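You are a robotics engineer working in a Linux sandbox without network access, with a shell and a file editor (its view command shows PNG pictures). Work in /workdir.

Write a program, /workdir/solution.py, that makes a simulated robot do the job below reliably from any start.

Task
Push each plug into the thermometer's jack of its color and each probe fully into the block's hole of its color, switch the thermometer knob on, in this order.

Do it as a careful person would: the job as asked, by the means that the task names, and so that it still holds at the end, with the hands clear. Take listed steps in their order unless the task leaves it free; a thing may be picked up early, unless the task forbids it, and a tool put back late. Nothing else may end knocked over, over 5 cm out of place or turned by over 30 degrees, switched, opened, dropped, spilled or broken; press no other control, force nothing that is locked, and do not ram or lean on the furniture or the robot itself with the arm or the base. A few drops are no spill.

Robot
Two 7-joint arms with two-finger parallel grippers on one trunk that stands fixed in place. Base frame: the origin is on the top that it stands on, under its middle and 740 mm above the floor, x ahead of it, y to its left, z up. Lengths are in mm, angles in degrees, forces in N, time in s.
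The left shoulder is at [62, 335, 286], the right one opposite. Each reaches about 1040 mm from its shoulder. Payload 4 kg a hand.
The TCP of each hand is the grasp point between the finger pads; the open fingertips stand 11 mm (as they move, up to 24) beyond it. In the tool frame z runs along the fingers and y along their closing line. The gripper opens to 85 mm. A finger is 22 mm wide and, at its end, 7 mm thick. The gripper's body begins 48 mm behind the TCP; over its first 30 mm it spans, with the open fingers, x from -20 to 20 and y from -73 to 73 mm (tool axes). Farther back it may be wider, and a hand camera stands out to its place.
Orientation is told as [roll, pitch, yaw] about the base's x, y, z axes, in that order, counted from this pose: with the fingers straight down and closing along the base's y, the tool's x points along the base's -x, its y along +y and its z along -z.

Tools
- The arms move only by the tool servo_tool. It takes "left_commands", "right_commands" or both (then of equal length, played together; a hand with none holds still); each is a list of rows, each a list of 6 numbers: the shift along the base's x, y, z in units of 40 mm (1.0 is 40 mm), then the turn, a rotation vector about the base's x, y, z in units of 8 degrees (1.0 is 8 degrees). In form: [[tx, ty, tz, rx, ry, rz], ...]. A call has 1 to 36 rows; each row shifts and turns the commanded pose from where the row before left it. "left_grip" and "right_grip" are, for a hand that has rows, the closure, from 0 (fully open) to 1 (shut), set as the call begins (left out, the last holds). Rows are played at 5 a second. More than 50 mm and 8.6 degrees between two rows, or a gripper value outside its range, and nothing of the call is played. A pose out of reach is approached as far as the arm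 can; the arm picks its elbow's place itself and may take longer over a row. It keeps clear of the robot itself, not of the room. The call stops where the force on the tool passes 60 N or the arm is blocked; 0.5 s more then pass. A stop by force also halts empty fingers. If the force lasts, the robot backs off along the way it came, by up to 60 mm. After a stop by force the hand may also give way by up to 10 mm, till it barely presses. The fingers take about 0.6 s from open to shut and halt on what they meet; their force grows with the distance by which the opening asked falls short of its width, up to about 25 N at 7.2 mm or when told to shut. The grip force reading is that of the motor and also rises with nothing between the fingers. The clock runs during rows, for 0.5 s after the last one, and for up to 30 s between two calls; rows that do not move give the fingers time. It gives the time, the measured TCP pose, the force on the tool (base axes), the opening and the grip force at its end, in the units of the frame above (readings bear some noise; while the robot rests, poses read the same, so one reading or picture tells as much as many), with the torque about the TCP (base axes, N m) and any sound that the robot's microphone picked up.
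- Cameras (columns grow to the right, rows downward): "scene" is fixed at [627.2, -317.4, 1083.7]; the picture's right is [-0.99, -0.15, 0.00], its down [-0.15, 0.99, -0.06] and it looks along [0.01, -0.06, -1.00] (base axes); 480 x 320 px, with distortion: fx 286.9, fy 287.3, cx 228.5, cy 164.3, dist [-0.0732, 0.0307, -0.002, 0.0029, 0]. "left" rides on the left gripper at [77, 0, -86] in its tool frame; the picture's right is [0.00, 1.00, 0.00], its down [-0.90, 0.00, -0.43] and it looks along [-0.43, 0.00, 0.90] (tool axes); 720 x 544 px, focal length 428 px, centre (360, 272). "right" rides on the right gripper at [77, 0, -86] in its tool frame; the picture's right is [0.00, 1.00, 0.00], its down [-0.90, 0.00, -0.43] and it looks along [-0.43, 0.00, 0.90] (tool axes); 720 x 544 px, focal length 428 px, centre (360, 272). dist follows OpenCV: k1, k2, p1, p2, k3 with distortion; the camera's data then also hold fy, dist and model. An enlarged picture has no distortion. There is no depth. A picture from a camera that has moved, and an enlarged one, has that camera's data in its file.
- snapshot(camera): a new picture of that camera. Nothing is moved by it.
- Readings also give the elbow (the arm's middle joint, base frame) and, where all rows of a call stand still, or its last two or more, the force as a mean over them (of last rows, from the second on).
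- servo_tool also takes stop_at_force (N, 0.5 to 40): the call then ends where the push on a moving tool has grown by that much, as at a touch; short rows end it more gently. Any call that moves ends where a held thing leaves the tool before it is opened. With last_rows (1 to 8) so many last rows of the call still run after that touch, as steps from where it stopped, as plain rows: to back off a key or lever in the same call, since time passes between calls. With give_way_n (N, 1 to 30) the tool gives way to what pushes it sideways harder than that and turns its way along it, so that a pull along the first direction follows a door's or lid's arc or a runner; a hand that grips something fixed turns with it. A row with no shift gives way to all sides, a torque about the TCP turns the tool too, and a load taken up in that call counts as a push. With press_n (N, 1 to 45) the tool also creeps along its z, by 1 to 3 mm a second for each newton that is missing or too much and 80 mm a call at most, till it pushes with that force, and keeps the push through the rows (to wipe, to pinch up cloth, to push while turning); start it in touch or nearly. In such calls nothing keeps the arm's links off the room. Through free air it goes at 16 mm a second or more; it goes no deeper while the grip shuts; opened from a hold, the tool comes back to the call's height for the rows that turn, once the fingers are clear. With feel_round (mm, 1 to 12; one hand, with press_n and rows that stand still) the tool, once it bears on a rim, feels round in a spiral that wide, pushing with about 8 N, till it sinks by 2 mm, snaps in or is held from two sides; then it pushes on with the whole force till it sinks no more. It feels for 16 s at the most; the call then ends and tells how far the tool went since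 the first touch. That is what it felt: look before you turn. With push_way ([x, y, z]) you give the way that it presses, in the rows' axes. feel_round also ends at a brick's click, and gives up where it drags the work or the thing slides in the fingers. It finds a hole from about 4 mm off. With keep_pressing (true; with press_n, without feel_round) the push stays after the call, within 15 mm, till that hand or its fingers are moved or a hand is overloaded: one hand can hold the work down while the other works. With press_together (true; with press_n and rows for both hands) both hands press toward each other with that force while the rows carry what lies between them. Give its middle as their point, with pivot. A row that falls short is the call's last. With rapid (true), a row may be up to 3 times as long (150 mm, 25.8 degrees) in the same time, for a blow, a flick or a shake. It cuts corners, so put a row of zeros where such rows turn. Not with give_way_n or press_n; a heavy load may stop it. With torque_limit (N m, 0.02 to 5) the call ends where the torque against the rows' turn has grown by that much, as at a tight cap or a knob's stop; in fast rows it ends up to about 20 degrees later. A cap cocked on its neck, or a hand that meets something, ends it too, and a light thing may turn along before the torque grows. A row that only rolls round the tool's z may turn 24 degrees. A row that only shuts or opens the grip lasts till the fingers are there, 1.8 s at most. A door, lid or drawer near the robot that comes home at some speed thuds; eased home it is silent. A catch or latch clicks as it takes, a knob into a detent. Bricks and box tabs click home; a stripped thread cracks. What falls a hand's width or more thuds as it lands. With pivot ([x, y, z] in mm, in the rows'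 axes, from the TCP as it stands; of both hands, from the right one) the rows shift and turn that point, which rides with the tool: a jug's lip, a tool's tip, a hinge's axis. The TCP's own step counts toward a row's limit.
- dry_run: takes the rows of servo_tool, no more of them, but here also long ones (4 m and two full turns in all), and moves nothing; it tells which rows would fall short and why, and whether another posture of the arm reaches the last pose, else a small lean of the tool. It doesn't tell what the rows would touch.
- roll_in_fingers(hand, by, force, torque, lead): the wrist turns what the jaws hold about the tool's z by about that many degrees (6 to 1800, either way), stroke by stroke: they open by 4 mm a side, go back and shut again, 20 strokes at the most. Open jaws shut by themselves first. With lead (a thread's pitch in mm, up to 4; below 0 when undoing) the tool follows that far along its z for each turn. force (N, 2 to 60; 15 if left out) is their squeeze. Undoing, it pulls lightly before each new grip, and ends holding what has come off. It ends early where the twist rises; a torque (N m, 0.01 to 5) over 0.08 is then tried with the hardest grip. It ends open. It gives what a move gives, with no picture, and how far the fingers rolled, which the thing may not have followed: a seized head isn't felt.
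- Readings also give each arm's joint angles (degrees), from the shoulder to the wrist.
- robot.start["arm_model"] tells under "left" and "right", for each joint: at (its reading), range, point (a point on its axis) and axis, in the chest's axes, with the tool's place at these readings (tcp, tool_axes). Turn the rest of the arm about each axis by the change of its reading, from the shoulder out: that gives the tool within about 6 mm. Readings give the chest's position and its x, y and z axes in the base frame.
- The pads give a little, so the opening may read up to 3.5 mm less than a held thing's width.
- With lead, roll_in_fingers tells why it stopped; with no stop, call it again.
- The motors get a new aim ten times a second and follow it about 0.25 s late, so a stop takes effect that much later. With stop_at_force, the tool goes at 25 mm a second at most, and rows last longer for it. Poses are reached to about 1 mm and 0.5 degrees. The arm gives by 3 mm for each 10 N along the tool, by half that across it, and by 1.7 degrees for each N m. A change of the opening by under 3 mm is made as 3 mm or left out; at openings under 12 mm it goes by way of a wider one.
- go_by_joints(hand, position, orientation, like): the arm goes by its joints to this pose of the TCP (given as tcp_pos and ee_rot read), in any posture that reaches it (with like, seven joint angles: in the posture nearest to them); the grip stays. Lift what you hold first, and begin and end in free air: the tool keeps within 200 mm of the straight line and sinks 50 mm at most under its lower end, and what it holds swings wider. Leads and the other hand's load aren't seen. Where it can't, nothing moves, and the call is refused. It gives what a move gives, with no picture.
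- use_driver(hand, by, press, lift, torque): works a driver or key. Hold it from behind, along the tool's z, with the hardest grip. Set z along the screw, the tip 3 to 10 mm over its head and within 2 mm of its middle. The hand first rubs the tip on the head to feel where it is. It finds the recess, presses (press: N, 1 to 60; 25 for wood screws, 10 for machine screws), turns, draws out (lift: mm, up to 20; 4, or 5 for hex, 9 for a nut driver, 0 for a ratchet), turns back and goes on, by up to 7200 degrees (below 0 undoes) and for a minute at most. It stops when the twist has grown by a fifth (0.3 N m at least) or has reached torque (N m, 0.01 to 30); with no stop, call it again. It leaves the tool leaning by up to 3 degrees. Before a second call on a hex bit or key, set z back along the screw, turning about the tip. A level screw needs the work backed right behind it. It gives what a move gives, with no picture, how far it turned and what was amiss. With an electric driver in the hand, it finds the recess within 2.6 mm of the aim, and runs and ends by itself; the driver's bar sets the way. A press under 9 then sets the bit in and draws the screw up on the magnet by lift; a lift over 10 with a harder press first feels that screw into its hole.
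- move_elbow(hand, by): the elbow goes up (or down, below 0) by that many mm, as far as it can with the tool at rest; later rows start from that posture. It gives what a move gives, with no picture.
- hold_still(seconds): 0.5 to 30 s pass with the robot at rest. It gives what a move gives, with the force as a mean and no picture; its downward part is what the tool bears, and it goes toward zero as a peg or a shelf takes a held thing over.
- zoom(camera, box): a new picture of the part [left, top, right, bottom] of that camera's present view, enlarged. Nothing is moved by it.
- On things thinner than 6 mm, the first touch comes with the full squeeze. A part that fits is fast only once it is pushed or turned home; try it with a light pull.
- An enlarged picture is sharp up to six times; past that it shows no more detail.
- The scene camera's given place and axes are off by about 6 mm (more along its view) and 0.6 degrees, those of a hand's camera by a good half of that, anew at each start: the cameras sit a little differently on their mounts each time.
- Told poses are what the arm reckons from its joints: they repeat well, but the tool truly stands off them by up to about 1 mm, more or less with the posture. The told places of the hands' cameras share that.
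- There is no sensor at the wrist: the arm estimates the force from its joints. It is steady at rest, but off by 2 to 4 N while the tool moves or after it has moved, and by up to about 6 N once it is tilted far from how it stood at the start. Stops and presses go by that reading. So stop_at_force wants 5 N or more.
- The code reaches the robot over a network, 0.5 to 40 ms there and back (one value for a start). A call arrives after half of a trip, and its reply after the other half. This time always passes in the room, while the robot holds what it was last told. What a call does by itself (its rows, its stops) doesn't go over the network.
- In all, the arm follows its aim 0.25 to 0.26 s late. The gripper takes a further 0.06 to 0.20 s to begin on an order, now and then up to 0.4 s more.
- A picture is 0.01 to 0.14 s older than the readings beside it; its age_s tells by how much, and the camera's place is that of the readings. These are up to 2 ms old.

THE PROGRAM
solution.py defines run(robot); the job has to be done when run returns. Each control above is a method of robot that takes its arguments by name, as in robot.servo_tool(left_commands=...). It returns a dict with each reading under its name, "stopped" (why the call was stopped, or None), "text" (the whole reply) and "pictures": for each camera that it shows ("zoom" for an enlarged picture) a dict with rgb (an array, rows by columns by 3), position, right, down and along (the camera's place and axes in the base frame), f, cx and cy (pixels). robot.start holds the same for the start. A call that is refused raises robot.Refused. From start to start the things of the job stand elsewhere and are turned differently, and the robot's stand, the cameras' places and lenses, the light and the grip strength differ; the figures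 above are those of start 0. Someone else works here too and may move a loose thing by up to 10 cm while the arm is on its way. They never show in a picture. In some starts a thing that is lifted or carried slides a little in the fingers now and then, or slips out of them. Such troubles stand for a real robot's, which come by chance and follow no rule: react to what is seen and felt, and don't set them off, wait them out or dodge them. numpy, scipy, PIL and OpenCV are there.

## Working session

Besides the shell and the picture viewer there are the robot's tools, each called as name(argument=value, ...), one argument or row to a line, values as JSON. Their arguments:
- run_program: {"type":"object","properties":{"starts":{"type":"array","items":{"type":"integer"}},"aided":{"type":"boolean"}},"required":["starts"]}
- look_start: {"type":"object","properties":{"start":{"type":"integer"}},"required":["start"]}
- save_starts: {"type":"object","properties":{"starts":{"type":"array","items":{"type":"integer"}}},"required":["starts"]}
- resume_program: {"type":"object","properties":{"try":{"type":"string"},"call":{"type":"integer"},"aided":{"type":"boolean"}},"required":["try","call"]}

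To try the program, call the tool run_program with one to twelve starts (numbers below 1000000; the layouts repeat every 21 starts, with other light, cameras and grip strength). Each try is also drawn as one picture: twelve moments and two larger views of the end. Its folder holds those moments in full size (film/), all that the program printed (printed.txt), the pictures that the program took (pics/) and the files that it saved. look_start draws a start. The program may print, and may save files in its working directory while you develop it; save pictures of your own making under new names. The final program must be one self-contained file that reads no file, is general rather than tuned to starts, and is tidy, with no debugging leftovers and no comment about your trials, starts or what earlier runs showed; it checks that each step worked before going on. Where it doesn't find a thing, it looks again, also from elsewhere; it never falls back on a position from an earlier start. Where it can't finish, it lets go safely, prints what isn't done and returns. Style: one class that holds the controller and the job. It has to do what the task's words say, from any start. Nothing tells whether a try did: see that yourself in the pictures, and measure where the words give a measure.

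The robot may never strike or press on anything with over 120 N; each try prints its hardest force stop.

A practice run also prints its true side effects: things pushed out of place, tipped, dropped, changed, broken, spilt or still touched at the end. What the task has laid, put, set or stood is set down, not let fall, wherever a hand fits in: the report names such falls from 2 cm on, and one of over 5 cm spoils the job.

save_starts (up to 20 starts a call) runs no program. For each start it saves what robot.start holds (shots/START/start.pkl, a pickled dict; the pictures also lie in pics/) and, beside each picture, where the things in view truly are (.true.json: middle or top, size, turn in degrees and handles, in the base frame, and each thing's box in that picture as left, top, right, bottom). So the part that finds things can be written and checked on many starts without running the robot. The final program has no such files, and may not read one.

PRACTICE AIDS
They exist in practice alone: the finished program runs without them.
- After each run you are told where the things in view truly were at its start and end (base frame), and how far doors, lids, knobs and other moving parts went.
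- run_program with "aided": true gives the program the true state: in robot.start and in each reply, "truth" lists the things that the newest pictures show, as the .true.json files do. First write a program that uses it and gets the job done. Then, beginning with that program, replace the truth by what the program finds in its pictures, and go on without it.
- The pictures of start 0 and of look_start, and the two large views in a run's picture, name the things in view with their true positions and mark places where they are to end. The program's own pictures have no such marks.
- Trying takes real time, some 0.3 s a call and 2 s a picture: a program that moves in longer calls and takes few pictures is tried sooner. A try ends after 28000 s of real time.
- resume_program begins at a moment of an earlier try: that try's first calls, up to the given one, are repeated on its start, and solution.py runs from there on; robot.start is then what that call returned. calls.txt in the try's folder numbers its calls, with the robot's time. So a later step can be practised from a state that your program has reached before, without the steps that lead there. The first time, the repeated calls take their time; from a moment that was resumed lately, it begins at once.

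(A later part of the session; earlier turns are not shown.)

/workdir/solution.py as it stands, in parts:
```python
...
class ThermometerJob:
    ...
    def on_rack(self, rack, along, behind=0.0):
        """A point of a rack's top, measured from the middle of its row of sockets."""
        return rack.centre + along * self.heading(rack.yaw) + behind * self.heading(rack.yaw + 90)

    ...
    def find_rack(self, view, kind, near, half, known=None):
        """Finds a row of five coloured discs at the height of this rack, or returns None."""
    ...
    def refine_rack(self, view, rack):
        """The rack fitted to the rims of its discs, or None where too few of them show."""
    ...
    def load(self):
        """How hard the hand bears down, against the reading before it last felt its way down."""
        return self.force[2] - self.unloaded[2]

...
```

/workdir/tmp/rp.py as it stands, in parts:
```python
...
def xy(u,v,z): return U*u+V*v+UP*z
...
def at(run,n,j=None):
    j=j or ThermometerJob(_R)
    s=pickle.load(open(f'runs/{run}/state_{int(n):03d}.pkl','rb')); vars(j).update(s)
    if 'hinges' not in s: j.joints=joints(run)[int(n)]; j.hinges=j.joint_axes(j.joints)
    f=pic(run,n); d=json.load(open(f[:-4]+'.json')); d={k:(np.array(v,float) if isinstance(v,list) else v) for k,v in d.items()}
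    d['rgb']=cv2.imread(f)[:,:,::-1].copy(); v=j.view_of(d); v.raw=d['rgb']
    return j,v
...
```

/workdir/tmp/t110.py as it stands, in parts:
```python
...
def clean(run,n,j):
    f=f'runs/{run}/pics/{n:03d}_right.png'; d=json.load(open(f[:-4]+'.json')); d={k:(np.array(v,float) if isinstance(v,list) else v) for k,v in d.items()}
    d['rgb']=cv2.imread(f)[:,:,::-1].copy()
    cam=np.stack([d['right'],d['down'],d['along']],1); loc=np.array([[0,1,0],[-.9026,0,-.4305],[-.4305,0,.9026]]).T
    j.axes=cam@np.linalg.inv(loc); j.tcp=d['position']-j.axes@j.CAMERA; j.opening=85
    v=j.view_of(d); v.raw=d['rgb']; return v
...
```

run_program(
  starts=[265,274,275,276,277,278,279,280,281,282,283,284],
  aided=false,
)

```text
start 265: the program ran to its end; ended at 1456 s after 910 calls; force stops 0; side effects: none; picture: runs/070_start265/film.png
truly, at the start (base frame, mm): red lead middle [908.0, -465.0, 2.0]; red plug middle [829.0, -564.0, 6.0], turned -48.0 degrees; red probe middle [775.0, -554.0, 7.0], turned -48.0 degrees; yellow lead middle [820.0, -379.0, 2.0]; yellow plug middle [768.0, -494.0, 6.0], turned -34.0 degrees; yellow probe middle [713.0, -499.0, 7.0], turned -34.0 degrees; green lead middle [580.0, -35.0, 1.0]; green plug middle [536.0, -136.0, 6.0], turned -19.0 degrees; green probe middle [484.0, -155.0, 7.0], turned -18.0 degrees; blue lead middle [950.0, -539.0, 2.0]; blue plug middle [873.0, -640.0, 6.0], turned -47.0 degrees; blue probe middle [819.0, -632.0, 7.0], turned -47.0 degrees; purple lead middle [576.0, -163.0, 2.0]; purple plug middle [512.0, -272.0, 6.0], turned -40.0 degrees; purple probe middle [457.0, -271.0, 7.0], turned -40.0 degrees; thermometer knob middle [654.0, -453.0, 43.0], turned to 0.0 degrees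 (shut 0.0, open 90.0)
truly, at the end (base frame, mm): red lead middle [560.0, -220.0, 89.0]; red plug middle [554.0, -280.0, 46.0], turned -45.0 degrees; red probe middle [653.0, -224.0, 70.0], turned 147.0 degrees; yellow lead middle [684.0, -303.0, 122.0]; yellow plug middle [584.0, -310.0, 46.0], turned -72.0 degrees; yellow probe middle [677.0, -259.0, 70.0], turned -162.0 degrees; green lead middle [637.0, -297.0, 90.0]; green plug middle [613.0, -340.0, 46.0], turned 6.0 degrees; green probe middle [700.0, -295.0, 70.0], turned -31.0 degrees; blue lead middle [687.0, -382.0, 118.0]; blue plug middle [642.0, -371.0, 46.0], turned -58.0 degrees; blue probe middle [723.0, -330.0, 70.0], turned 78.0 degrees; purple lead middle [671.0, -353.0, 88.0]; purple plug middle [671.0, -401.0, 46.0], turned -39.0 degrees; purple probe middle [746.0, -365.0, 70.0], turned -66.0 degrees; thermometer knob middle [629.0, -433.0, 43.0], turned to 90.0 degrees (shut 0.0, open 90.0)
truly, parts that move: thermometer knob turns from 0 (shut) to 90 (open) degrees: 0 at the start, 0 to 90 on the way, 90 at the end
All plugs and probes are in, and the knob is on.

start 274: the program ran to its end; ended at 1320 s after 869 calls; force stops 0; side effects: none; picture: runs/070_start274/film.png
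truly, at the start (base frame, mm): red lead middle [849.0, -498.0, 2.0]; red plug middle [788.0, -608.0, 6.0], turned -39.0 degrees; red probe middle [732.0, -607.0, 7.0], turned -39.0 degrees; yellow lead middle [836.0, -367.0, 2.0]; yellow plug middle [798.0, -488.0, 6.0], turned -27.0 degrees; yellow probe middle [744.0, -498.0, 7.0], turned -27.0 degrees; green lead middle [579.0, -88.0, 2.0]; green plug middle [504.0, -190.0, 6.0], turned -46.0 degrees; green probe middle [450.0, -183.0, 7.0], turned -46.0 degrees; blue lead middle [990.0, -508.0, 2.0]; blue plug middle [937.0, -622.0, 6.0], turned -35.0 degrees; blue probe middle [882.0, -626.0, 7.0], turned -35.0 degrees; purple lead middle [580.0, -186.0, 2.0]; purple plug middle [504.0, -287.0, 6.0], turned -46.0 degrees; purple probe middle [450.0, -279.0, 7.0], turned -46.0 degrees; thermometer knob middle [660.0, -455.0, 43.0], turned to 0.0 degrees (shut 0.0, open 90.0)
truly, at the end (base frame, mm): red lead middle [579.0, -218.0, 75.0]; red plug middle [581.0, -306.0, 46.0], turned -68.0 degrees; red probe middle [646.0, -220.0, 70.0], turned 176.0 degrees; yellow lead middle [611.0, -237.0, 78.0]; yellow plug middle [610.0, -336.0, 46.0], turned -90.0 degrees; yellow probe middle [673.0, -253.0, 70.0], turned 64.0 degrees; green lead middle [727.0, -294.0, 85.0]; green plug middle [640.0, -365.0, 46.0], turned -36.0 degrees; green probe middle [699.0, -285.0, 70.0], turned 138.0 degrees; blue lead middle [759.0, -377.0, 82.0]; blue plug middle [670.0, -395.0, 46.0], turned -55.0 degrees; blue probe middle [726.0, -318.0, 70.0], turned -54.0 degrees; purple lead middle [685.0, -355.0, 94.0]; purple plug middle [699.0, -425.0, 46.0], turned -36.0 degrees; purple probe middle [752.0, -351.0, 70.0], turned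 -45.0 degrees; thermometer knob middle [658.0, -457.0, 43.0], turned to 90.0 degrees (shut 0.0, open 90.0)
truly, parts that move: thermometer knob turns from 0 (shut) to 90 (open) degrees: 0 at the start, 0 to 90 on the way, 90 at the end
All plugs and probes are in, and the knob is on.

start 275: the program ran to its end; ended at 2654 s after 1548 calls; force stops 0; side effects: none; picture: runs/070_start275/film.png
truly, at the start (base frame, mm): red lead middle [869.0, -426.0, 3.0]; red plug middle [835.0, -551.0, 6.0], turned -27.0 degrees; red probe middle [782.0, -558.0, 7.0], turned -31.0 degrees; yellow lead middle [825.0, -437.0, 3.0]; yellow plug middle [739.0, -530.0, 6.0], turned -42.0 degrees; yellow probe middle [686.0, -516.0, 7.0], turned -49.0 degrees; green lead middle [530.0, -63.0, 2.0]; green plug middle [483.0, -181.0, 6.0], turned -31.0 degrees; green probe middle [429.0, -188.0, 7.0], turned -31.0 degrees; blue lead middle [944.0, -547.0, 2.0]; blue plug middle [881.0, -656.0, 6.0], turned -40.0 degrees; blue probe middle [825.0, -654.0, 7.0], turned -40.0 degrees; purple lead middle [561.0, -220.0, 2.0]; purple plug middle [474.0, -316.0, 6.0], turned -63.0 degrees; purple probe middle [425.0, -294.0, 7.0], turned -63.0 degrees; thermometer knob middle [663.0, -445.0, 43.0], turned to 0.0 degrees (shut 0.0, open 90.0)
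truly, at the end (base frame, mm): red lead middle [639.0, -306.0, 102.0]; red plug middle [598.0, -300.0, 46.0], turned 81.0 degrees; red probe middle [628.0, -244.0, 70.0], turned -125.0 degrees; yellow lead middle [654.0, -352.0, 88.0]; yellow plug middle [631.0, -326.0, 46.0], turned -56.0 degrees; yellow probe middle [668.0, -258.0, 70.0], turned 163.0 degrees; green lead middle [664.0, -255.0, 94.0]; green plug middle [664.0, -353.0, 46.0], turned -44.0 degrees; green probe middle [708.0, -272.0, 70.0], turned -41.0 degrees; blue lead middle [789.0, -329.0, 88.0]; blue plug middle [696.0, -379.0, 46.0], turned -57.0 degrees; blue probe middle [748.0, -285.0, 70.0], turned -93.0 degrees; purple lead middle [733.0, -326.0, 103.0]; purple plug middle [729.0, -405.0, 46.0], turned -143.0 degrees; purple probe middle [787.0, -299.0, 70.0], turned -145.0 degrees; thermometer knob middle [692.0, -442.0, 43.0], turned to 90.0 degrees (shut 0.0, open 90.0)
truly, parts that move: thermometer knob turns from 0 (shut) to 90 (open) degrees: 0 at the start, 0 to 90 on the way, 90 at the end
Setback in install purple plug - it is not in its socket
Setback in install purple probe - it cannot be gripped in its socket
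All plugs and probes are in, and the knob is on.

start 276: the program ran to its end; ended at 1379 s after 904 calls; force stops 0; side effects: none; picture: runs/070_start276/film.png
truly, at the start (base frame, mm): red lead middle [879.0, -479.0, 2.0]; red plug middle [804.0, -581.0, 6.0], turned -46.0 degrees; red probe middle [749.0, -573.0, 7.0], turned -46.0 degrees; yellow lead middle [870.0, -369.0, 2.0]; yellow plug middle [816.0, -483.0, 6.0], turned -35.0 degrees; yellow probe middle [762.0, -487.0, 7.0], turned -35.0 degrees; green lead middle [524.0, -114.0, 2.0]; green plug middle [445.0, -213.0, 6.0], turned -48.0 degrees; green probe middle [391.0, -204.0, 7.0], turned -48.0 degrees; blue lead middle [1026.0, -483.0, 4.0]; blue plug middle [966.0, -586.0, 6.0], turned -72.0 degrees; blue probe middle [920.0, -556.0, 7.0], turned -72.0 degrees; purple lead middle [577.0, -154.0, 2.0]; purple plug middle [512.0, -262.0, 6.0], turned -41.0 degrees; purple probe middle [457.0, -260.0, 7.0], turned -41.0 degrees; thermometer knob middle [641.0, -459.0, 43.0], turned to 0.0 degrees (shut 0.0, open 90.0)
truly, at the end (base frame, mm): red lead middle [679.0, -318.0, 118.0]; red plug middle [580.0, -301.0, 46.0], turned -60.0 degrees; red probe middle [667.0, -230.0, 70.0], turned -73.0 degrees; yellow lead middle [620.0, -248.0, 77.0]; yellow plug middle [606.0, -334.0, 46.0], turned -72.0 degrees; yellow probe middle [694.0, -262.0, 70.0], turned 154.0 degrees; green lead middle [658.0, -291.0, 75.0]; green plug middle [632.0, -367.0, 46.0], turned -46.0 degrees; green probe middle [722.0, -293.0, 70.0], turned -42.0 degrees; blue lead middle [747.0, -381.0, 94.0]; blue plug middle [658.0, -400.0, 46.0], turned -94.0 degrees; blue probe middle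 [750.0, -325.0, 70.0], turned 108.0 degrees; purple lead middle [698.0, -355.0, 96.0]; purple plug middle [683.0, -433.0, 46.0], turned -55.0 degrees; purple probe middle [777.0, -356.0, 70.0], turned -22.0 degrees; thermometer knob middle [639.0, -460.0, 43.0], turned to 90.0 degrees (shut 0.0, open 90.0)
truly, parts that move: thermometer knob turns from 0 (shut) to 90 (open) degrees: 0 at the start, 0 to 90 on the way, 90 at the end
All plugs and probes are in, and the knob is on.

start 277: the program ran to its end; ended at 1406 s after 917 calls; force stops 0; side effects: none; picture: runs/070_start277/film.png
truly, at the start (base frame, mm): red lead middle [862.0, -489.0, 2.0]; red plug middle [794.0, -596.0, 6.0], turned -42.0 degrees; red probe middle [738.0, -591.0, 7.0], turned -42.0 degrees; yellow lead middle [809.0, -405.0, 2.0]; yellow plug middle [752.0, -518.0, 6.0], turned -36.0 degrees; yellow probe middle [698.0, -520.0, 7.0], turned -36.0 degrees; green lead middle [485.0, -105.0, 2.0]; green plug middle [436.0, -222.0, 6.0], turned -32.0 degrees; green probe middle [382.0, -227.0, 7.0], turned -32.0 degrees; blue lead middle [956.0, -502.0, 2.0]; blue plug middle [898.0, -614.0, 6.0], turned -37.0 degrees; blue probe middle [843.0, -615.0, 7.0], turned -37.0 degrees; purple lead middle [530.0, -179.0, 2.0]; purple plug middle [484.0, -297.0, 6.0], turned -31.0 degrees; purple probe middle [429.0, -304.0, 7.0], turned -31.0 degrees; thermometer knob middle [654.0, -453.0, 43.0], turned to 0.0 degrees (shut 0.0, open 90.0)
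truly, at the end (base frame, mm): red lead middle [561.0, -234.0, 92.0]; red plug middle [582.0, -300.0, 46.0], turned -64.0 degrees; red probe middle [648.0, -202.0, 70.0], turned 157.0 degrees; yellow lead middle [702.0, -315.0, 118.0]; yellow plug middle [608.0, -333.0, 46.0], turned -73.0 degrees; yellow probe middle [677.0, -232.0, 70.0], turned -34.0 degrees; green lead middle [654.0, -274.0, 75.0]; green plug middle [635.0, -366.0, 46.0], turned -53.0 degrees; green probe middle [707.0, -262.0, 70.0], turned -118.0 degrees; blue lead middle [724.0, -385.0, 77.0]; blue plug middle [661.0, -399.0, 46.0], turned -111.0 degrees; blue probe middle [736.0, -292.0, 70.0], turned -1.0 degrees; purple lead middle [695.0, -333.0, 88.0]; purple plug middle [687.0, -431.0, 46.0], turned -53.0 degrees; purple probe middle [765.0, -322.0, 70.0], turned -3.0 degrees; thermometer knob middle [643.0, -459.0, 43.0], turned to 90.0 degrees (shut 0.0, open 90.0)
truly, parts that move: thermometer knob turns from 0 (shut) to 90 (open) degrees: 0 at the start, 0 to 90 on the way, 90 at the end
All plugs and probes are in, and the knob is on.

start 278: the program ran to its end; ended at 1816 s after 1092 calls; force stops 0; side effects: none; picture: runs/070_start278/film.png
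truly, at the start (base frame, mm): red lead middle [870.0, -482.0, 3.0]; red plug middle [799.0, -586.0, 6.0], turned -44.0 degrees; red probe middle [743.0, -581.0, 7.0], turned -44.0 degrees; yellow lead middle [819.0, -419.0, 2.0]; yellow plug middle [751.0, -526.0, 6.0], turned -41.0 degrees; yellow probe middle [697.0, -524.0, 7.0], turned -41.0 degrees; green lead middle [551.0, -45.0, 2.0]; green plug middle [509.0, -164.0, 6.0], turned -29.0 degrees; green probe middle [454.0, -173.0, 7.0], turned -29.0 degrees; blue lead middle [943.0, -489.0, 3.0]; blue plug middle [934.0, -615.0, 6.0], turned -12.0 degrees; blue probe middle [883.0, -639.0, 7.0], turned -17.0 degrees; purple lead middle [641.0, -117.0, 2.0]; purple plug middle [575.0, -218.0, 6.0], turned -43.0 degrees; purple probe middle [521.0, -213.0, 7.0], turned -43.0 degrees; thermometer knob middle [656.0, -459.0, 43.0], turned to 0.0 degrees (shut 0.0, open 90.0)
truly, at the end (base frame, mm): red lead middle [635.0, -264.0, 121.0]; red plug middle [573.0, -311.0, 46.0], turned -66.0 degrees; red probe middle [655.0, -232.0, 70.0], turned 32.0 degrees; yellow lead middle [618.0, -244.0, 92.0]; yellow plug middle [604.0, -340.0, 46.0], turned -51.0 degrees; yellow probe middle [685.0, -261.0, 71.0], turned 169.0 degrees; green lead middle [658.0, -271.0, 93.0]; green plug middle [634.0, -369.0, 46.0], turned -54.0 degrees; green probe middle [715.0, -290.0, 70.0], turned -42.0 degrees; blue lead middle [744.0, -384.0, 78.0]; blue plug middle [664.0, -399.0, 46.0], turned 36.0 degrees; blue probe middle [745.0, -320.0, 70.0], turned 122.0 degrees; purple lead middle [683.0, -356.0, 107.0]; purple plug middle [694.0, -428.0, 46.0], turned -54.0 degrees; purple probe middle [775.0, -349.0, 70.0],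 turned -47.0 degrees; thermometer knob middle [654.0, -461.0, 43.0], turned to 90.0 degrees (shut 0.0, open 90.0)
truly, parts that move: thermometer knob turns from 0 (shut) to 90 (open) degrees: 0 at the start, 0 to 90 on the way, 90 at the end
Setback in install purple probe - there is no way to grip it
Setback in install purple probe - there is no way to grip it
All plugs and probes are in, and the knob is on.

start 279: the program ran to its end; ended at 2281 s after 1425 calls; force stops 0; side effects: none; picture: runs/070_start279/film.png
truly, at the start (base frame, mm): red lead middle [888.0, -435.0, 2.0]; red plug middle [831.0, -548.0, 6.0], turned -36.0 degrees; red probe middle [776.0, -549.0, 7.0], turned -36.0 degrees; yellow lead middle [835.0, -404.0, 2.0]; yellow plug middle [763.0, -508.0, 6.0], turned -44.0 degrees; yellow probe middle [708.0, -503.0, 7.0], turned -44.0 degrees; green lead middle [524.0, -55.0, 2.0]; green plug middle [493.0, -177.0, 6.0], turned -24.0 degrees; green probe middle [440.0, -191.0, 7.0], turned -24.0 degrees; blue lead middle [1023.0, -480.0, 4.0]; blue plug middle [966.0, -588.0, 6.0], turned -64.0 degrees; blue probe middle [916.0, -565.0, 7.0], turned -64.0 degrees; purple lead middle [583.0, -184.0, 2.0]; purple plug middle [509.0, -289.0, 6.0], turned -51.0 degrees; purple probe middle [456.0, -278.0, 7.0], turned -51.0 degrees; thermometer knob middle [659.0, -458.0, 43.0], turned to 0.0 degrees (shut 0.0, open 90.0)
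truly, at the end (base frame, mm): red lead middle [564.0, -214.0, 80.0]; red plug middle [575.0, -290.0, 46.0], turned -39.0 degrees; red probe middle [636.0, -237.0, 70.0], turned 178.0 degrees; yellow lead middle [706.0, -302.0, 103.0]; yellow plug middle [609.0, -315.0, 46.0], turned -63.0 degrees; yellow probe middle [667.0, -266.0, 70.0], turned 115.0 degrees; green lead middle [725.0, -286.0, 77.0]; green plug middle [642.0, -341.0, 46.0], turned -41.0 degrees; green probe middle [697.0, -295.0, 70.0], turned -152.0 degrees; blue lead middle [737.0, -372.0, 82.0]; blue plug middle [676.0, -366.0, 46.0], turned -66.0 degrees; blue probe middle [727.0, -324.0, 70.0], turned -1.0 degrees; purple lead middle [714.0, -311.0, 96.0]; purple plug middle [709.0, -391.0, 46.0], turned -81.0 degrees; purple probe middle [758.0, -353.0, 70.0], turned 130.0 degrees; thermometer knob middle [673.0, -429.0, 43.0], turned to 90.0 degrees (shut 0.0, open 90.0)
truly, parts that move: thermometer knob turns from 0 (shut) to 90 (open) degrees: 0 at the start, 0 to 90 on the way, 90 at the end
All plugs and probes are in, and the knob is on.

start 280: the program ran to its end; ended at 1791 s after 1039 calls; force stops 0; side effects: none; picture: runs/070_start280/film.png
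truly, at the start (base frame, mm): red lead middle [890.0, -477.0, 2.0]; red plug middle [813.0, -578.0, 6.0], turned -47.0 degrees; red probe middle [758.0, -569.0, 7.0], turned -47.0 degrees; yellow lead middle [881.0, -359.0, 2.0]; yellow plug middle [809.0, -457.0, 6.0], turned -48.0 degrees; yellow probe middle [756.0, -448.0, 7.0], turned -48.0 degrees; green lead middle [538.0, -36.0, 2.0]; green plug middle [505.0, -158.0, 6.0], turned -25.0 degrees; green probe middle [452.0, -171.0, 7.0], turned -25.0 degrees; blue lead middle [916.0, -542.0, 2.0]; blue plug middle [854.0, -652.0, 6.0], turned -39.0 degrees; blue probe middle [799.0, -651.0, 7.0], turned -39.0 degrees; purple lead middle [573.0, -157.0, 2.0]; purple plug middle [508.0, -266.0, 6.0], turned -40.0 degrees; purple probe middle [454.0, -265.0, 7.0], turned -40.0 degrees; thermometer knob middle [653.0, -453.0, 43.0], turned to 0.0 degrees (shut 0.0, open 90.0)
truly, at the end (base frame, mm): red lead middle [666.0, -322.0, 117.0]; red plug middle [589.0, -296.0, 46.0], turned -42.0 degrees; red probe middle [619.0, -244.0, 70.0], turned -87.0 degrees; yellow lead middle [578.0, -289.0, 86.0]; yellow plug middle [616.0, -329.0, 46.0], turned -28.0 degrees; yellow probe middle [653.0, -268.0, 70.0], turned -113.0 degrees; green lead middle [729.0, -350.0, 92.0]; green plug middle [642.0, -361.0, 46.0], turned -56.0 degrees; green probe middle [687.0, -293.0, 70.0], turned 171.0 degrees; blue lead middle [751.0, -324.0, 83.0]; blue plug middle [669.0, -393.0, 46.0], turned -62.0 degrees; blue probe middle [721.0, -317.0, 70.0], turned -105.0 degrees; purple lead middle [768.0, -342.0, 80.0]; purple plug middle [696.0, -426.0, 46.0], turned -56.0 degrees; purple probe middle [755.0, -342.0, 70.0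], turned 168.0 degrees; thermometer knob middle [652.0, -454.0, 43.0], turned to 90.0 degrees (shut 0.0, open 90.0)
truly, parts that move: thermometer knob turns from 0 (shut) to 90 (open) degrees: 0 at the start, 0 to 90 on the way, 90 at the end
All plugs and probes are in, and the knob is on.

start 281: the program ran to its end; ended at 1361 s after 881 calls; force stops 0; side effects: none; picture: runs/070_start281/film.png
truly, at the start (base frame, mm): red lead middle [881.0, -444.0, 2.0]; red plug middle [823.0, -556.0, 6.0], turned -35.0 degrees; red probe middle [768.0, -559.0, 7.0], turned -35.0 degrees; yellow lead middle [813.0, -426.0, 2.0]; yellow plug middle [739.0, -529.0, 6.0], turned -45.0 degrees; yellow probe middle [685.0, -523.0, 7.0], turned -45.0 degrees; green lead middle [503.0, -115.0, 2.0]; green plug middle [436.0, -222.0, 6.0], turned -42.0 degrees; green probe middle [381.0, -218.0, 7.0], turned -42.0 degrees; blue lead middle [954.0, -449.0, 2.0]; blue plug middle [940.0, -575.0, 6.0], turned -16.0 degrees; blue probe middle [889.0, -596.0, 7.0], turned -16.0 degrees; purple lead middle [561.0, -198.0, 2.0]; purple plug middle [494.0, -306.0, 6.0], turned -41.0 degrees; purple probe middle [440.0, -303.0, 7.0], turned -41.0 degrees; thermometer knob middle [654.0, -453.0, 43.0], turned to 0.0 degrees (shut 0.0, open 90.0)
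truly, at the end (base frame, mm): red lead middle [569.0, -227.0, 102.0]; red plug middle [583.0, -298.0, 46.0], turned -63.0 degrees; red probe middle [651.0, -205.0, 70.0], turned 111.0 degrees; yellow lead middle [706.0, -314.0, 116.0]; yellow plug middle [611.0, -329.0, 46.0], turned -69.0 degrees; yellow probe middle [679.0, -235.0, 70.0], turned -23.0 degrees; green lead middle [701.0, -256.0, 86.0]; green plug middle [639.0, -360.0, 46.0], turned -52.0 degrees; green probe middle [708.0, -266.0, 70.0], turned -82.0 degrees; blue lead middle [755.0, -364.0, 80.0]; blue plug middle [667.0, -391.0, 46.0], turned -69.0 degrees; blue probe middle [737.0, -297.0, 70.0], turned -107.0 degrees; purple lead middle [701.0, -326.0, 95.0]; purple plug middle [696.0, -422.0, 46.0], turned -75.0 degrees; purple probe middle [766.0, -327.0, 70.0], turned -2.0 degrees; thermometer knob middle [653.0, -452.0, 43.0], turned to 90.0 degrees (shut 0.0, open 90.0)
truly, parts that move: thermometer knob turns from 0 (shut) to 90 (open) degrees: 0 at the start, 0 to 90 on the way, 90 at the end
Setback in install blue plug - there is no free spot to lay it down
All plugs and probes are in, and the knob is on.

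start 282: the program ran to its end; ended at 1464 s after 927 calls; force stops 0; side effects: none; picture: runs/070_start282/film.png
truly, at the start (base frame, mm): red lead middle [946.0, -433.0, 3.0]; red plug middle [865.0, -526.0, 6.0], turned -47.0 degrees; red probe middle [810.0, -517.0, 7.0], turned -47.0 degrees; yellow lead middle [784.0, -444.0, 2.0]; yellow plug middle [717.0, -547.0, 6.0], turned -34.0 degrees; yellow probe middle [663.0, -551.0, 7.0], turned -34.0 degrees; green lead middle [484.0, -100.0, 2.0]; green plug middle [433.0, -216.0, 6.0], turned -33.0 degrees; blue lead middle [916.0, -499.0, 2.0]; blue plug middle [914.0, -625.0, 6.0], turned -11.0 degrees; blue probe middle [865.0, -651.0, 7.0], turned -11.0 degrees; purple lead middle [538.0, -193.0, 2.0]; purple plug middle [477.0, -304.0, 6.0], turned -38.0 degrees; purple probe middle [423.0, -305.0, 7.0], turned -38.0 degrees; thermometer knob middle [663.0, -442.0, 43.0], turned to 0.0 degrees (shut 0.0, open 90.0); meat thermometer middle [617.0, -375.0, 17.0], turned -40.0 degrees
truly, at the end (base frame, mm): red lead middle [568.0, -244.0, 78.0]; red plug middle [575.0, -299.0, 46.0], turned -61.0 degrees; red probe middle [652.0, -221.0, 70.0], turned 83.0 degrees; yellow lead middle [591.0, -283.0, 74.0]; yellow plug middle [606.0, -327.0, 46.0], turned -72.0 degrees; yellow probe middle [680.0, -252.0, 70.0], turned 99.0 degrees; green lead middle [651.0, -273.0, 90.0]; green plug middle [637.0, -355.0, 46.0], turned -45.0 degrees; green probe middle [708.0, -283.0, 70.0], turned 150.0 degrees; blue lead middle [762.0, -371.0, 87.0]; blue plug middle [669.0, -383.0, 46.0], turned 178.0 degrees; blue probe middle [737.0, -315.0, 70.0], turned -175.0 degrees;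 purple lead middle [683.0, -345.0, 99.0]; purple plug middle [700.0, -411.0, 46.0], turned -47.0 degrees; purple probe middle [765.0, -346.0, 70.0], turned -21.0 degrees; thermometer knob middle [661.0, -445.0, 43.0], turned to 90.0 degrees (shut 0.0, open 90.0)
truly, parts that move: thermometer knob turns from 0 (shut) to 90 (open) degrees: 0 at the start, 0 to 90 on the way, 90 at the end
All plugs and probes are in, and the knob is on.

start 283: the program ran to its end; ended at 1464 s after 943 calls; force stops 0; side effects: none; picture: runs/070_start283/film.png
truly, at the start (base frame, mm): red lead middle [841.0, -501.0, 2.0]; red plug middle [776.0, -610.0, 6.0], turned -41.0 degrees; red probe middle [721.0, -607.0, 7.0], turned -41.0 degrees; yellow lead middle [821.0, -390.0, 2.0]; yellow plug middle [767.0, -504.0, 6.0], turned -35.0 degrees; yellow probe middle [712.0, -507.0, 7.0], turned -35.0 degrees; green lead middle [525.0, -117.0, 2.0]; green plug middle [454.0, -221.0, 6.0], turned -44.0 degrees; green probe middle [399.0, -216.0, 7.0], turned -44.0 degrees; blue lead middle [964.0, -551.0, 2.0]; blue plug middle [881.0, -648.0, 6.0], turned -50.0 degrees; blue probe middle [827.0, -636.0, 7.0], turned -50.0 degrees; purple lead middle [542.0, -191.0, 2.0]; purple plug middle [481.0, -302.0, 6.0], turned -38.0 degrees; purple probe middle [427.0, -303.0, 7.0], turned -38.0 degrees; thermometer knob middle [652.0, -444.0, 43.0], turned to 0.0 degrees (shut 0.0, open 90.0)
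truly, at the end (base frame, mm): red lead middle [665.0, -298.0, 110.0]; red plug middle [576.0, -292.0, 46.0], turned -63.0 degrees; red probe middle [645.0, -223.0, 70.0], turned -122.0 degrees; yellow lead middle [603.0, -234.0, 74.0]; yellow plug middle [605.0, -322.0, 46.0], turned -70.0 degrees; yellow probe middle [677.0, -251.0, 70.0], turned 110.0 degrees; green lead middle [652.0, -274.0, 90.0]; green plug middle [635.0, -352.0, 46.0], turned -49.0 degrees; green probe middle [709.0, -278.0, 70.0], turned 120.0 degrees; blue lead middle [678.0, -321.0, 102.0]; blue plug middle [664.0, -382.0, 46.0], turned -72.0 degrees; blue probe middle [741.0, -305.0, 70.0], turned -126.0 degrees; purple lead middle [703.0, -330.0, 97.0]; purple plug middle [694.0, -412.0, 46.0], turned -71.0 degrees; purple probe middle [773.0, -332.0, 70.0], turned -5.0 degrees; thermometer knob middle [652.0, -444.0, 43.0], turned to 90.0 degrees (shut 0.0, open 90.0)
truly, parts that move: thermometer knob turns from 0 (shut) to 90 (open) degrees: 0 at the start, 0 to 90 on the way, 90 at the end
All plugs and probes are in, and the knob is on.

start 284: the program ran to its end; ended at 1540 s after 995 calls; force stops 0; side effects: none; picture: runs/070_start284/film.png
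truly, at the start (base frame, mm): red lead middle [898.0, -468.0, 2.0]; red plug middle [823.0, -570.0, 6.0], turned -46.0 degrees; red probe middle [768.0, -562.0, 7.0], turned -46.0 degrees; yellow lead middle [830.0, -417.0, 2.0]; yellow plug middle [755.0, -519.0, 6.0], turned -46.0 degrees; yellow probe middle [700.0, -512.0, 7.0], turned -46.0 degrees; green lead middle [464.0, -102.0, 2.0]; green plug middle [441.0, -227.0, 6.0], turned -20.0 degrees; green probe middle [388.0, -244.0, 7.0], turned -20.0 degrees; blue lead middle [937.0, -586.0, 2.0]; blue plug middle [861.0, -687.0, 6.0], turned -47.0 degrees; blue probe middle [806.0, -679.0, 7.0], turned -47.0 degrees; purple lead middle [610.0, -157.0, 2.0]; purple plug middle [535.0, -259.0, 6.0], turned -45.0 degrees; purple probe middle [481.0, -253.0, 7.0], turned -45.0 degrees; thermometer knob middle [644.0, -476.0, 43.0], turned to 0.0 degrees (shut 0.0, open 90.0)
truly, at the end (base frame, mm): red lead middle [612.0, -336.0, 101.0]; red plug middle [580.0, -334.0, 46.0], turned -87.0 degrees; red probe middle [624.0, -236.0, 70.0], turned 148.0 degrees; yellow lead middle [680.0, -336.0, 94.0]; yellow plug middle [609.0, -364.0, 46.0], turned -138.0 degrees; yellow probe middle [659.0, -259.0, 70.0], turned 113.0 degrees; green lead middle [647.0, -284.0, 91.0]; green plug middle [638.0, -394.0, 46.0], turned -49.0 degrees; green probe middle [694.0, -282.0, 70.0], turned 41.0 degrees; blue lead middle [692.0, -358.0, 122.0]; blue plug middle [667.0, -424.0, 46.0], turned -38.0 degrees; blue probe middle [729.0, -305.0, 70.0], turned 61.0 degrees; purple lead middle [695.0, -368.0, 98.0]; purple plug middle [696.0, -455.0, 46.0], turned -131.0 degrees; purple probe middle [765.0, -328.0, 70.0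], turned -53.0 degrees; thermometer knob middle [655.0, -487.0, 43.0], turned to 90.0 degrees (shut 0.0, open 90.0)
truly, parts that move: thermometer knob turns from 0 (shut) to 90 (open) degrees: 0 at the start, 0 to 90 on the way, 90 at the end
Setback in install purple plug - the fingers did not close on it alone
Setback in install purple plug - the fingers did not close on it alone
Setback in install purple plug - the fingers did not close on it alone
All plugs and probes are in, and the knob is on.
```

```bash
cd /workdir; export PYTHONPATH=$PYTHONPATH:tmp; cmp solution.py runs/070_start284/solution.py && echo same; cat > tmp/t115.py <<'E'
from t110 import *
import os
j0,_=at('058_start256',600); ims=[]
for run in sorted(glob.glob('runs/070_*')):
    run=run[5:]; ns=sorted(int(os.path.basename(f).split('_')[0]) for f in glob.glob(f'runs/{run}/pics/*_right.png'))[1:]
    out=[]
    j=ThermometerJob(R)
    for kind in ('plug','probe'):
        ends=[]
        for seq in (ns[:6],ns[::-1][:14]):
            for n in seq:
                v=clean(run,n,j); r=j.find_rack(v,kind,xy(720,240,0),200,ends[0] if ends else None)
                r=r and j.refine_rack(v,r)
                if r: ends.append(r); break
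        if len(ends)<2: out.append(kind+' ?'); continue
        m=[j.on_rack(r,0,(r.back-r.front)/2) for r in ends]
        out.append('%s moved %2.0f mm, turned %3.0f'%('meter' if kind=='plug' else 'block',np.linalg.norm(m[1]-m[0]),ends[1].yaw-ends[0].yaw))
    print(run,*out,sep=' | ')
E
python3 tmp/t115.py; python3 - <<'E'
import cv2,glob,numpy as np,os,json
ims=[]
for run in sorted(glob.glob('/workdir/runs/070_*')):
    fs=sorted(glob.glob(run+'/pics/*_right.png'),key=lambda s:int(os.path.basename(s).split('_')[0]))
    f=next(f for f in fs[::-1] if -0.85<json.load(open(f[:-4]+'.json'))['along'][2]<-0.6)
    a=cv2.imread(f)[40:400,130:590]; b=cv2.resize(cv2.imread(fs[-1])[200:345,300:420],(100,120))
    a=(255*(a/255.)**0.75).astype(np.uint8); a[-120:,-100:]=b; cv2.putText(a,run[-3:],(3,16),0,0.6,(0,255,255),2); ims.append(cv2.resize(a,(400,313),interpolation=cv2.INTER_AREA))
cv2.imwrite('/workdir/tmp/a.png',np.vstack([np.hstack(ims[i:i+4]) for i in range(0,12,4)]))
E
```

```text
same
070_start265 | meter moved 29 mm, turned  -1 | block moved  5 mm, turned   1
070_start274 | meter moved  8 mm, turned  -2 | block moved  4 mm, turned   1
070_start275 | meter moved 18 mm, turned   7 | block moved 15 mm, turned  31
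070_start276 | meter moved  4 mm, turned  -3 | block moved  2 mm, turned   1
070_start277 | plug ? | probe ?
070_start278 | meter moved  4 mm, turned   0 | block moved  4 mm, turned   0
070_start279 | meter moved 22 mm, turned   8 | block moved  8 mm, turned  -3
070_start280 | meter moved  6 mm, turned  -1 | block moved  6 mm, turned   7
070_start281 | meter moved  5 mm, turned  -3 | block moved  2 mm, turned   1
070_start282 | meter moved  3 mm, turned  -2 | block moved  3 mm, turned  -1
070_start283 | meter moved  7 mm, turned  -3 | block moved  3 mm, turned  -0
070_start284 | meter moved 18 mm, turned   1 | block moved 16 mm, turned  10
```

View /workdir/tmp/a.png

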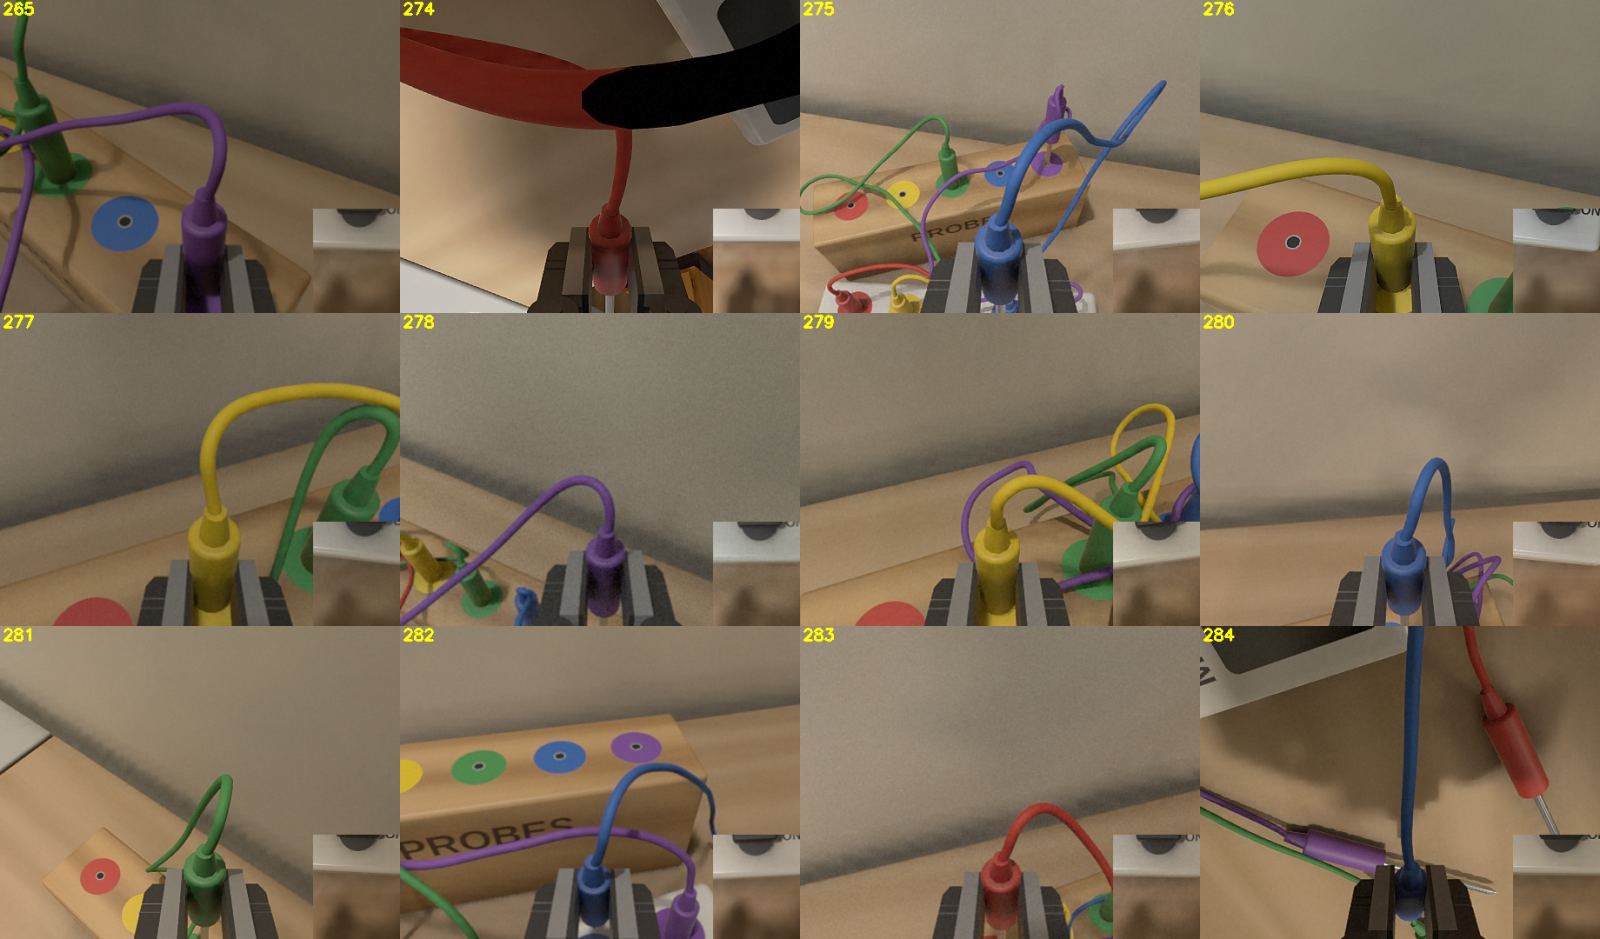

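```bash
cd /workdir; ls -la solution.py; python3 -m py_compile solution.py && echo ok; ls runs | grep '^070' ; ls runs/070_start275 | head
```

```text
-rw-r--r-- 1 agent agent 115131 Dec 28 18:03 solution.py
ok
070_start265
070_start274
070_start275
070_start276
070_start277
070_start278
070_start279
070_start280
070_start281
070_start282
070_start283
070_start284
calls.txt
film
film.png
pics
printed.txt
solution.py
```

View /workdir/runs/070_start275/film.png

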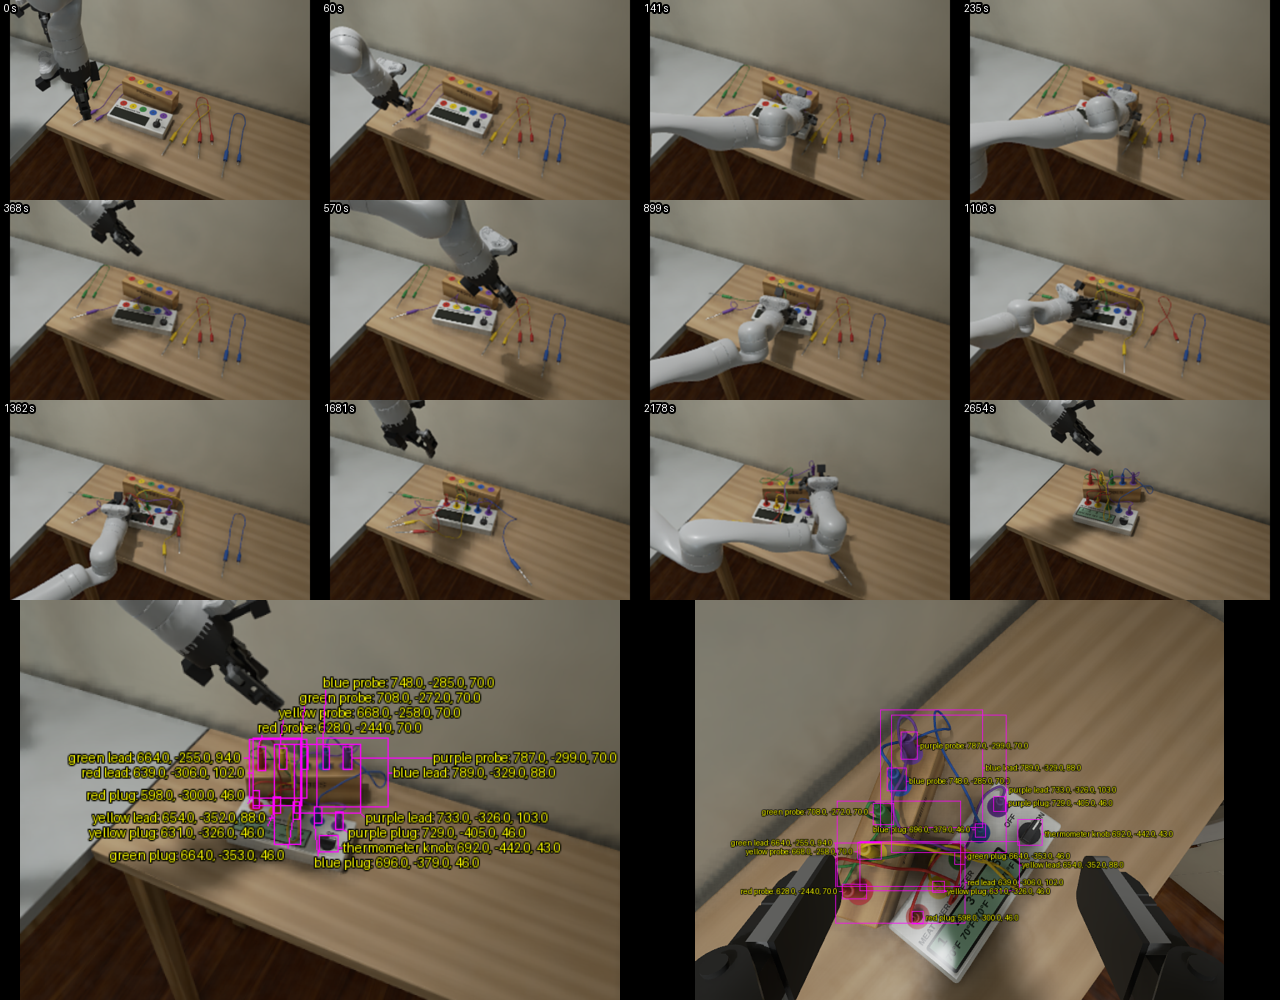

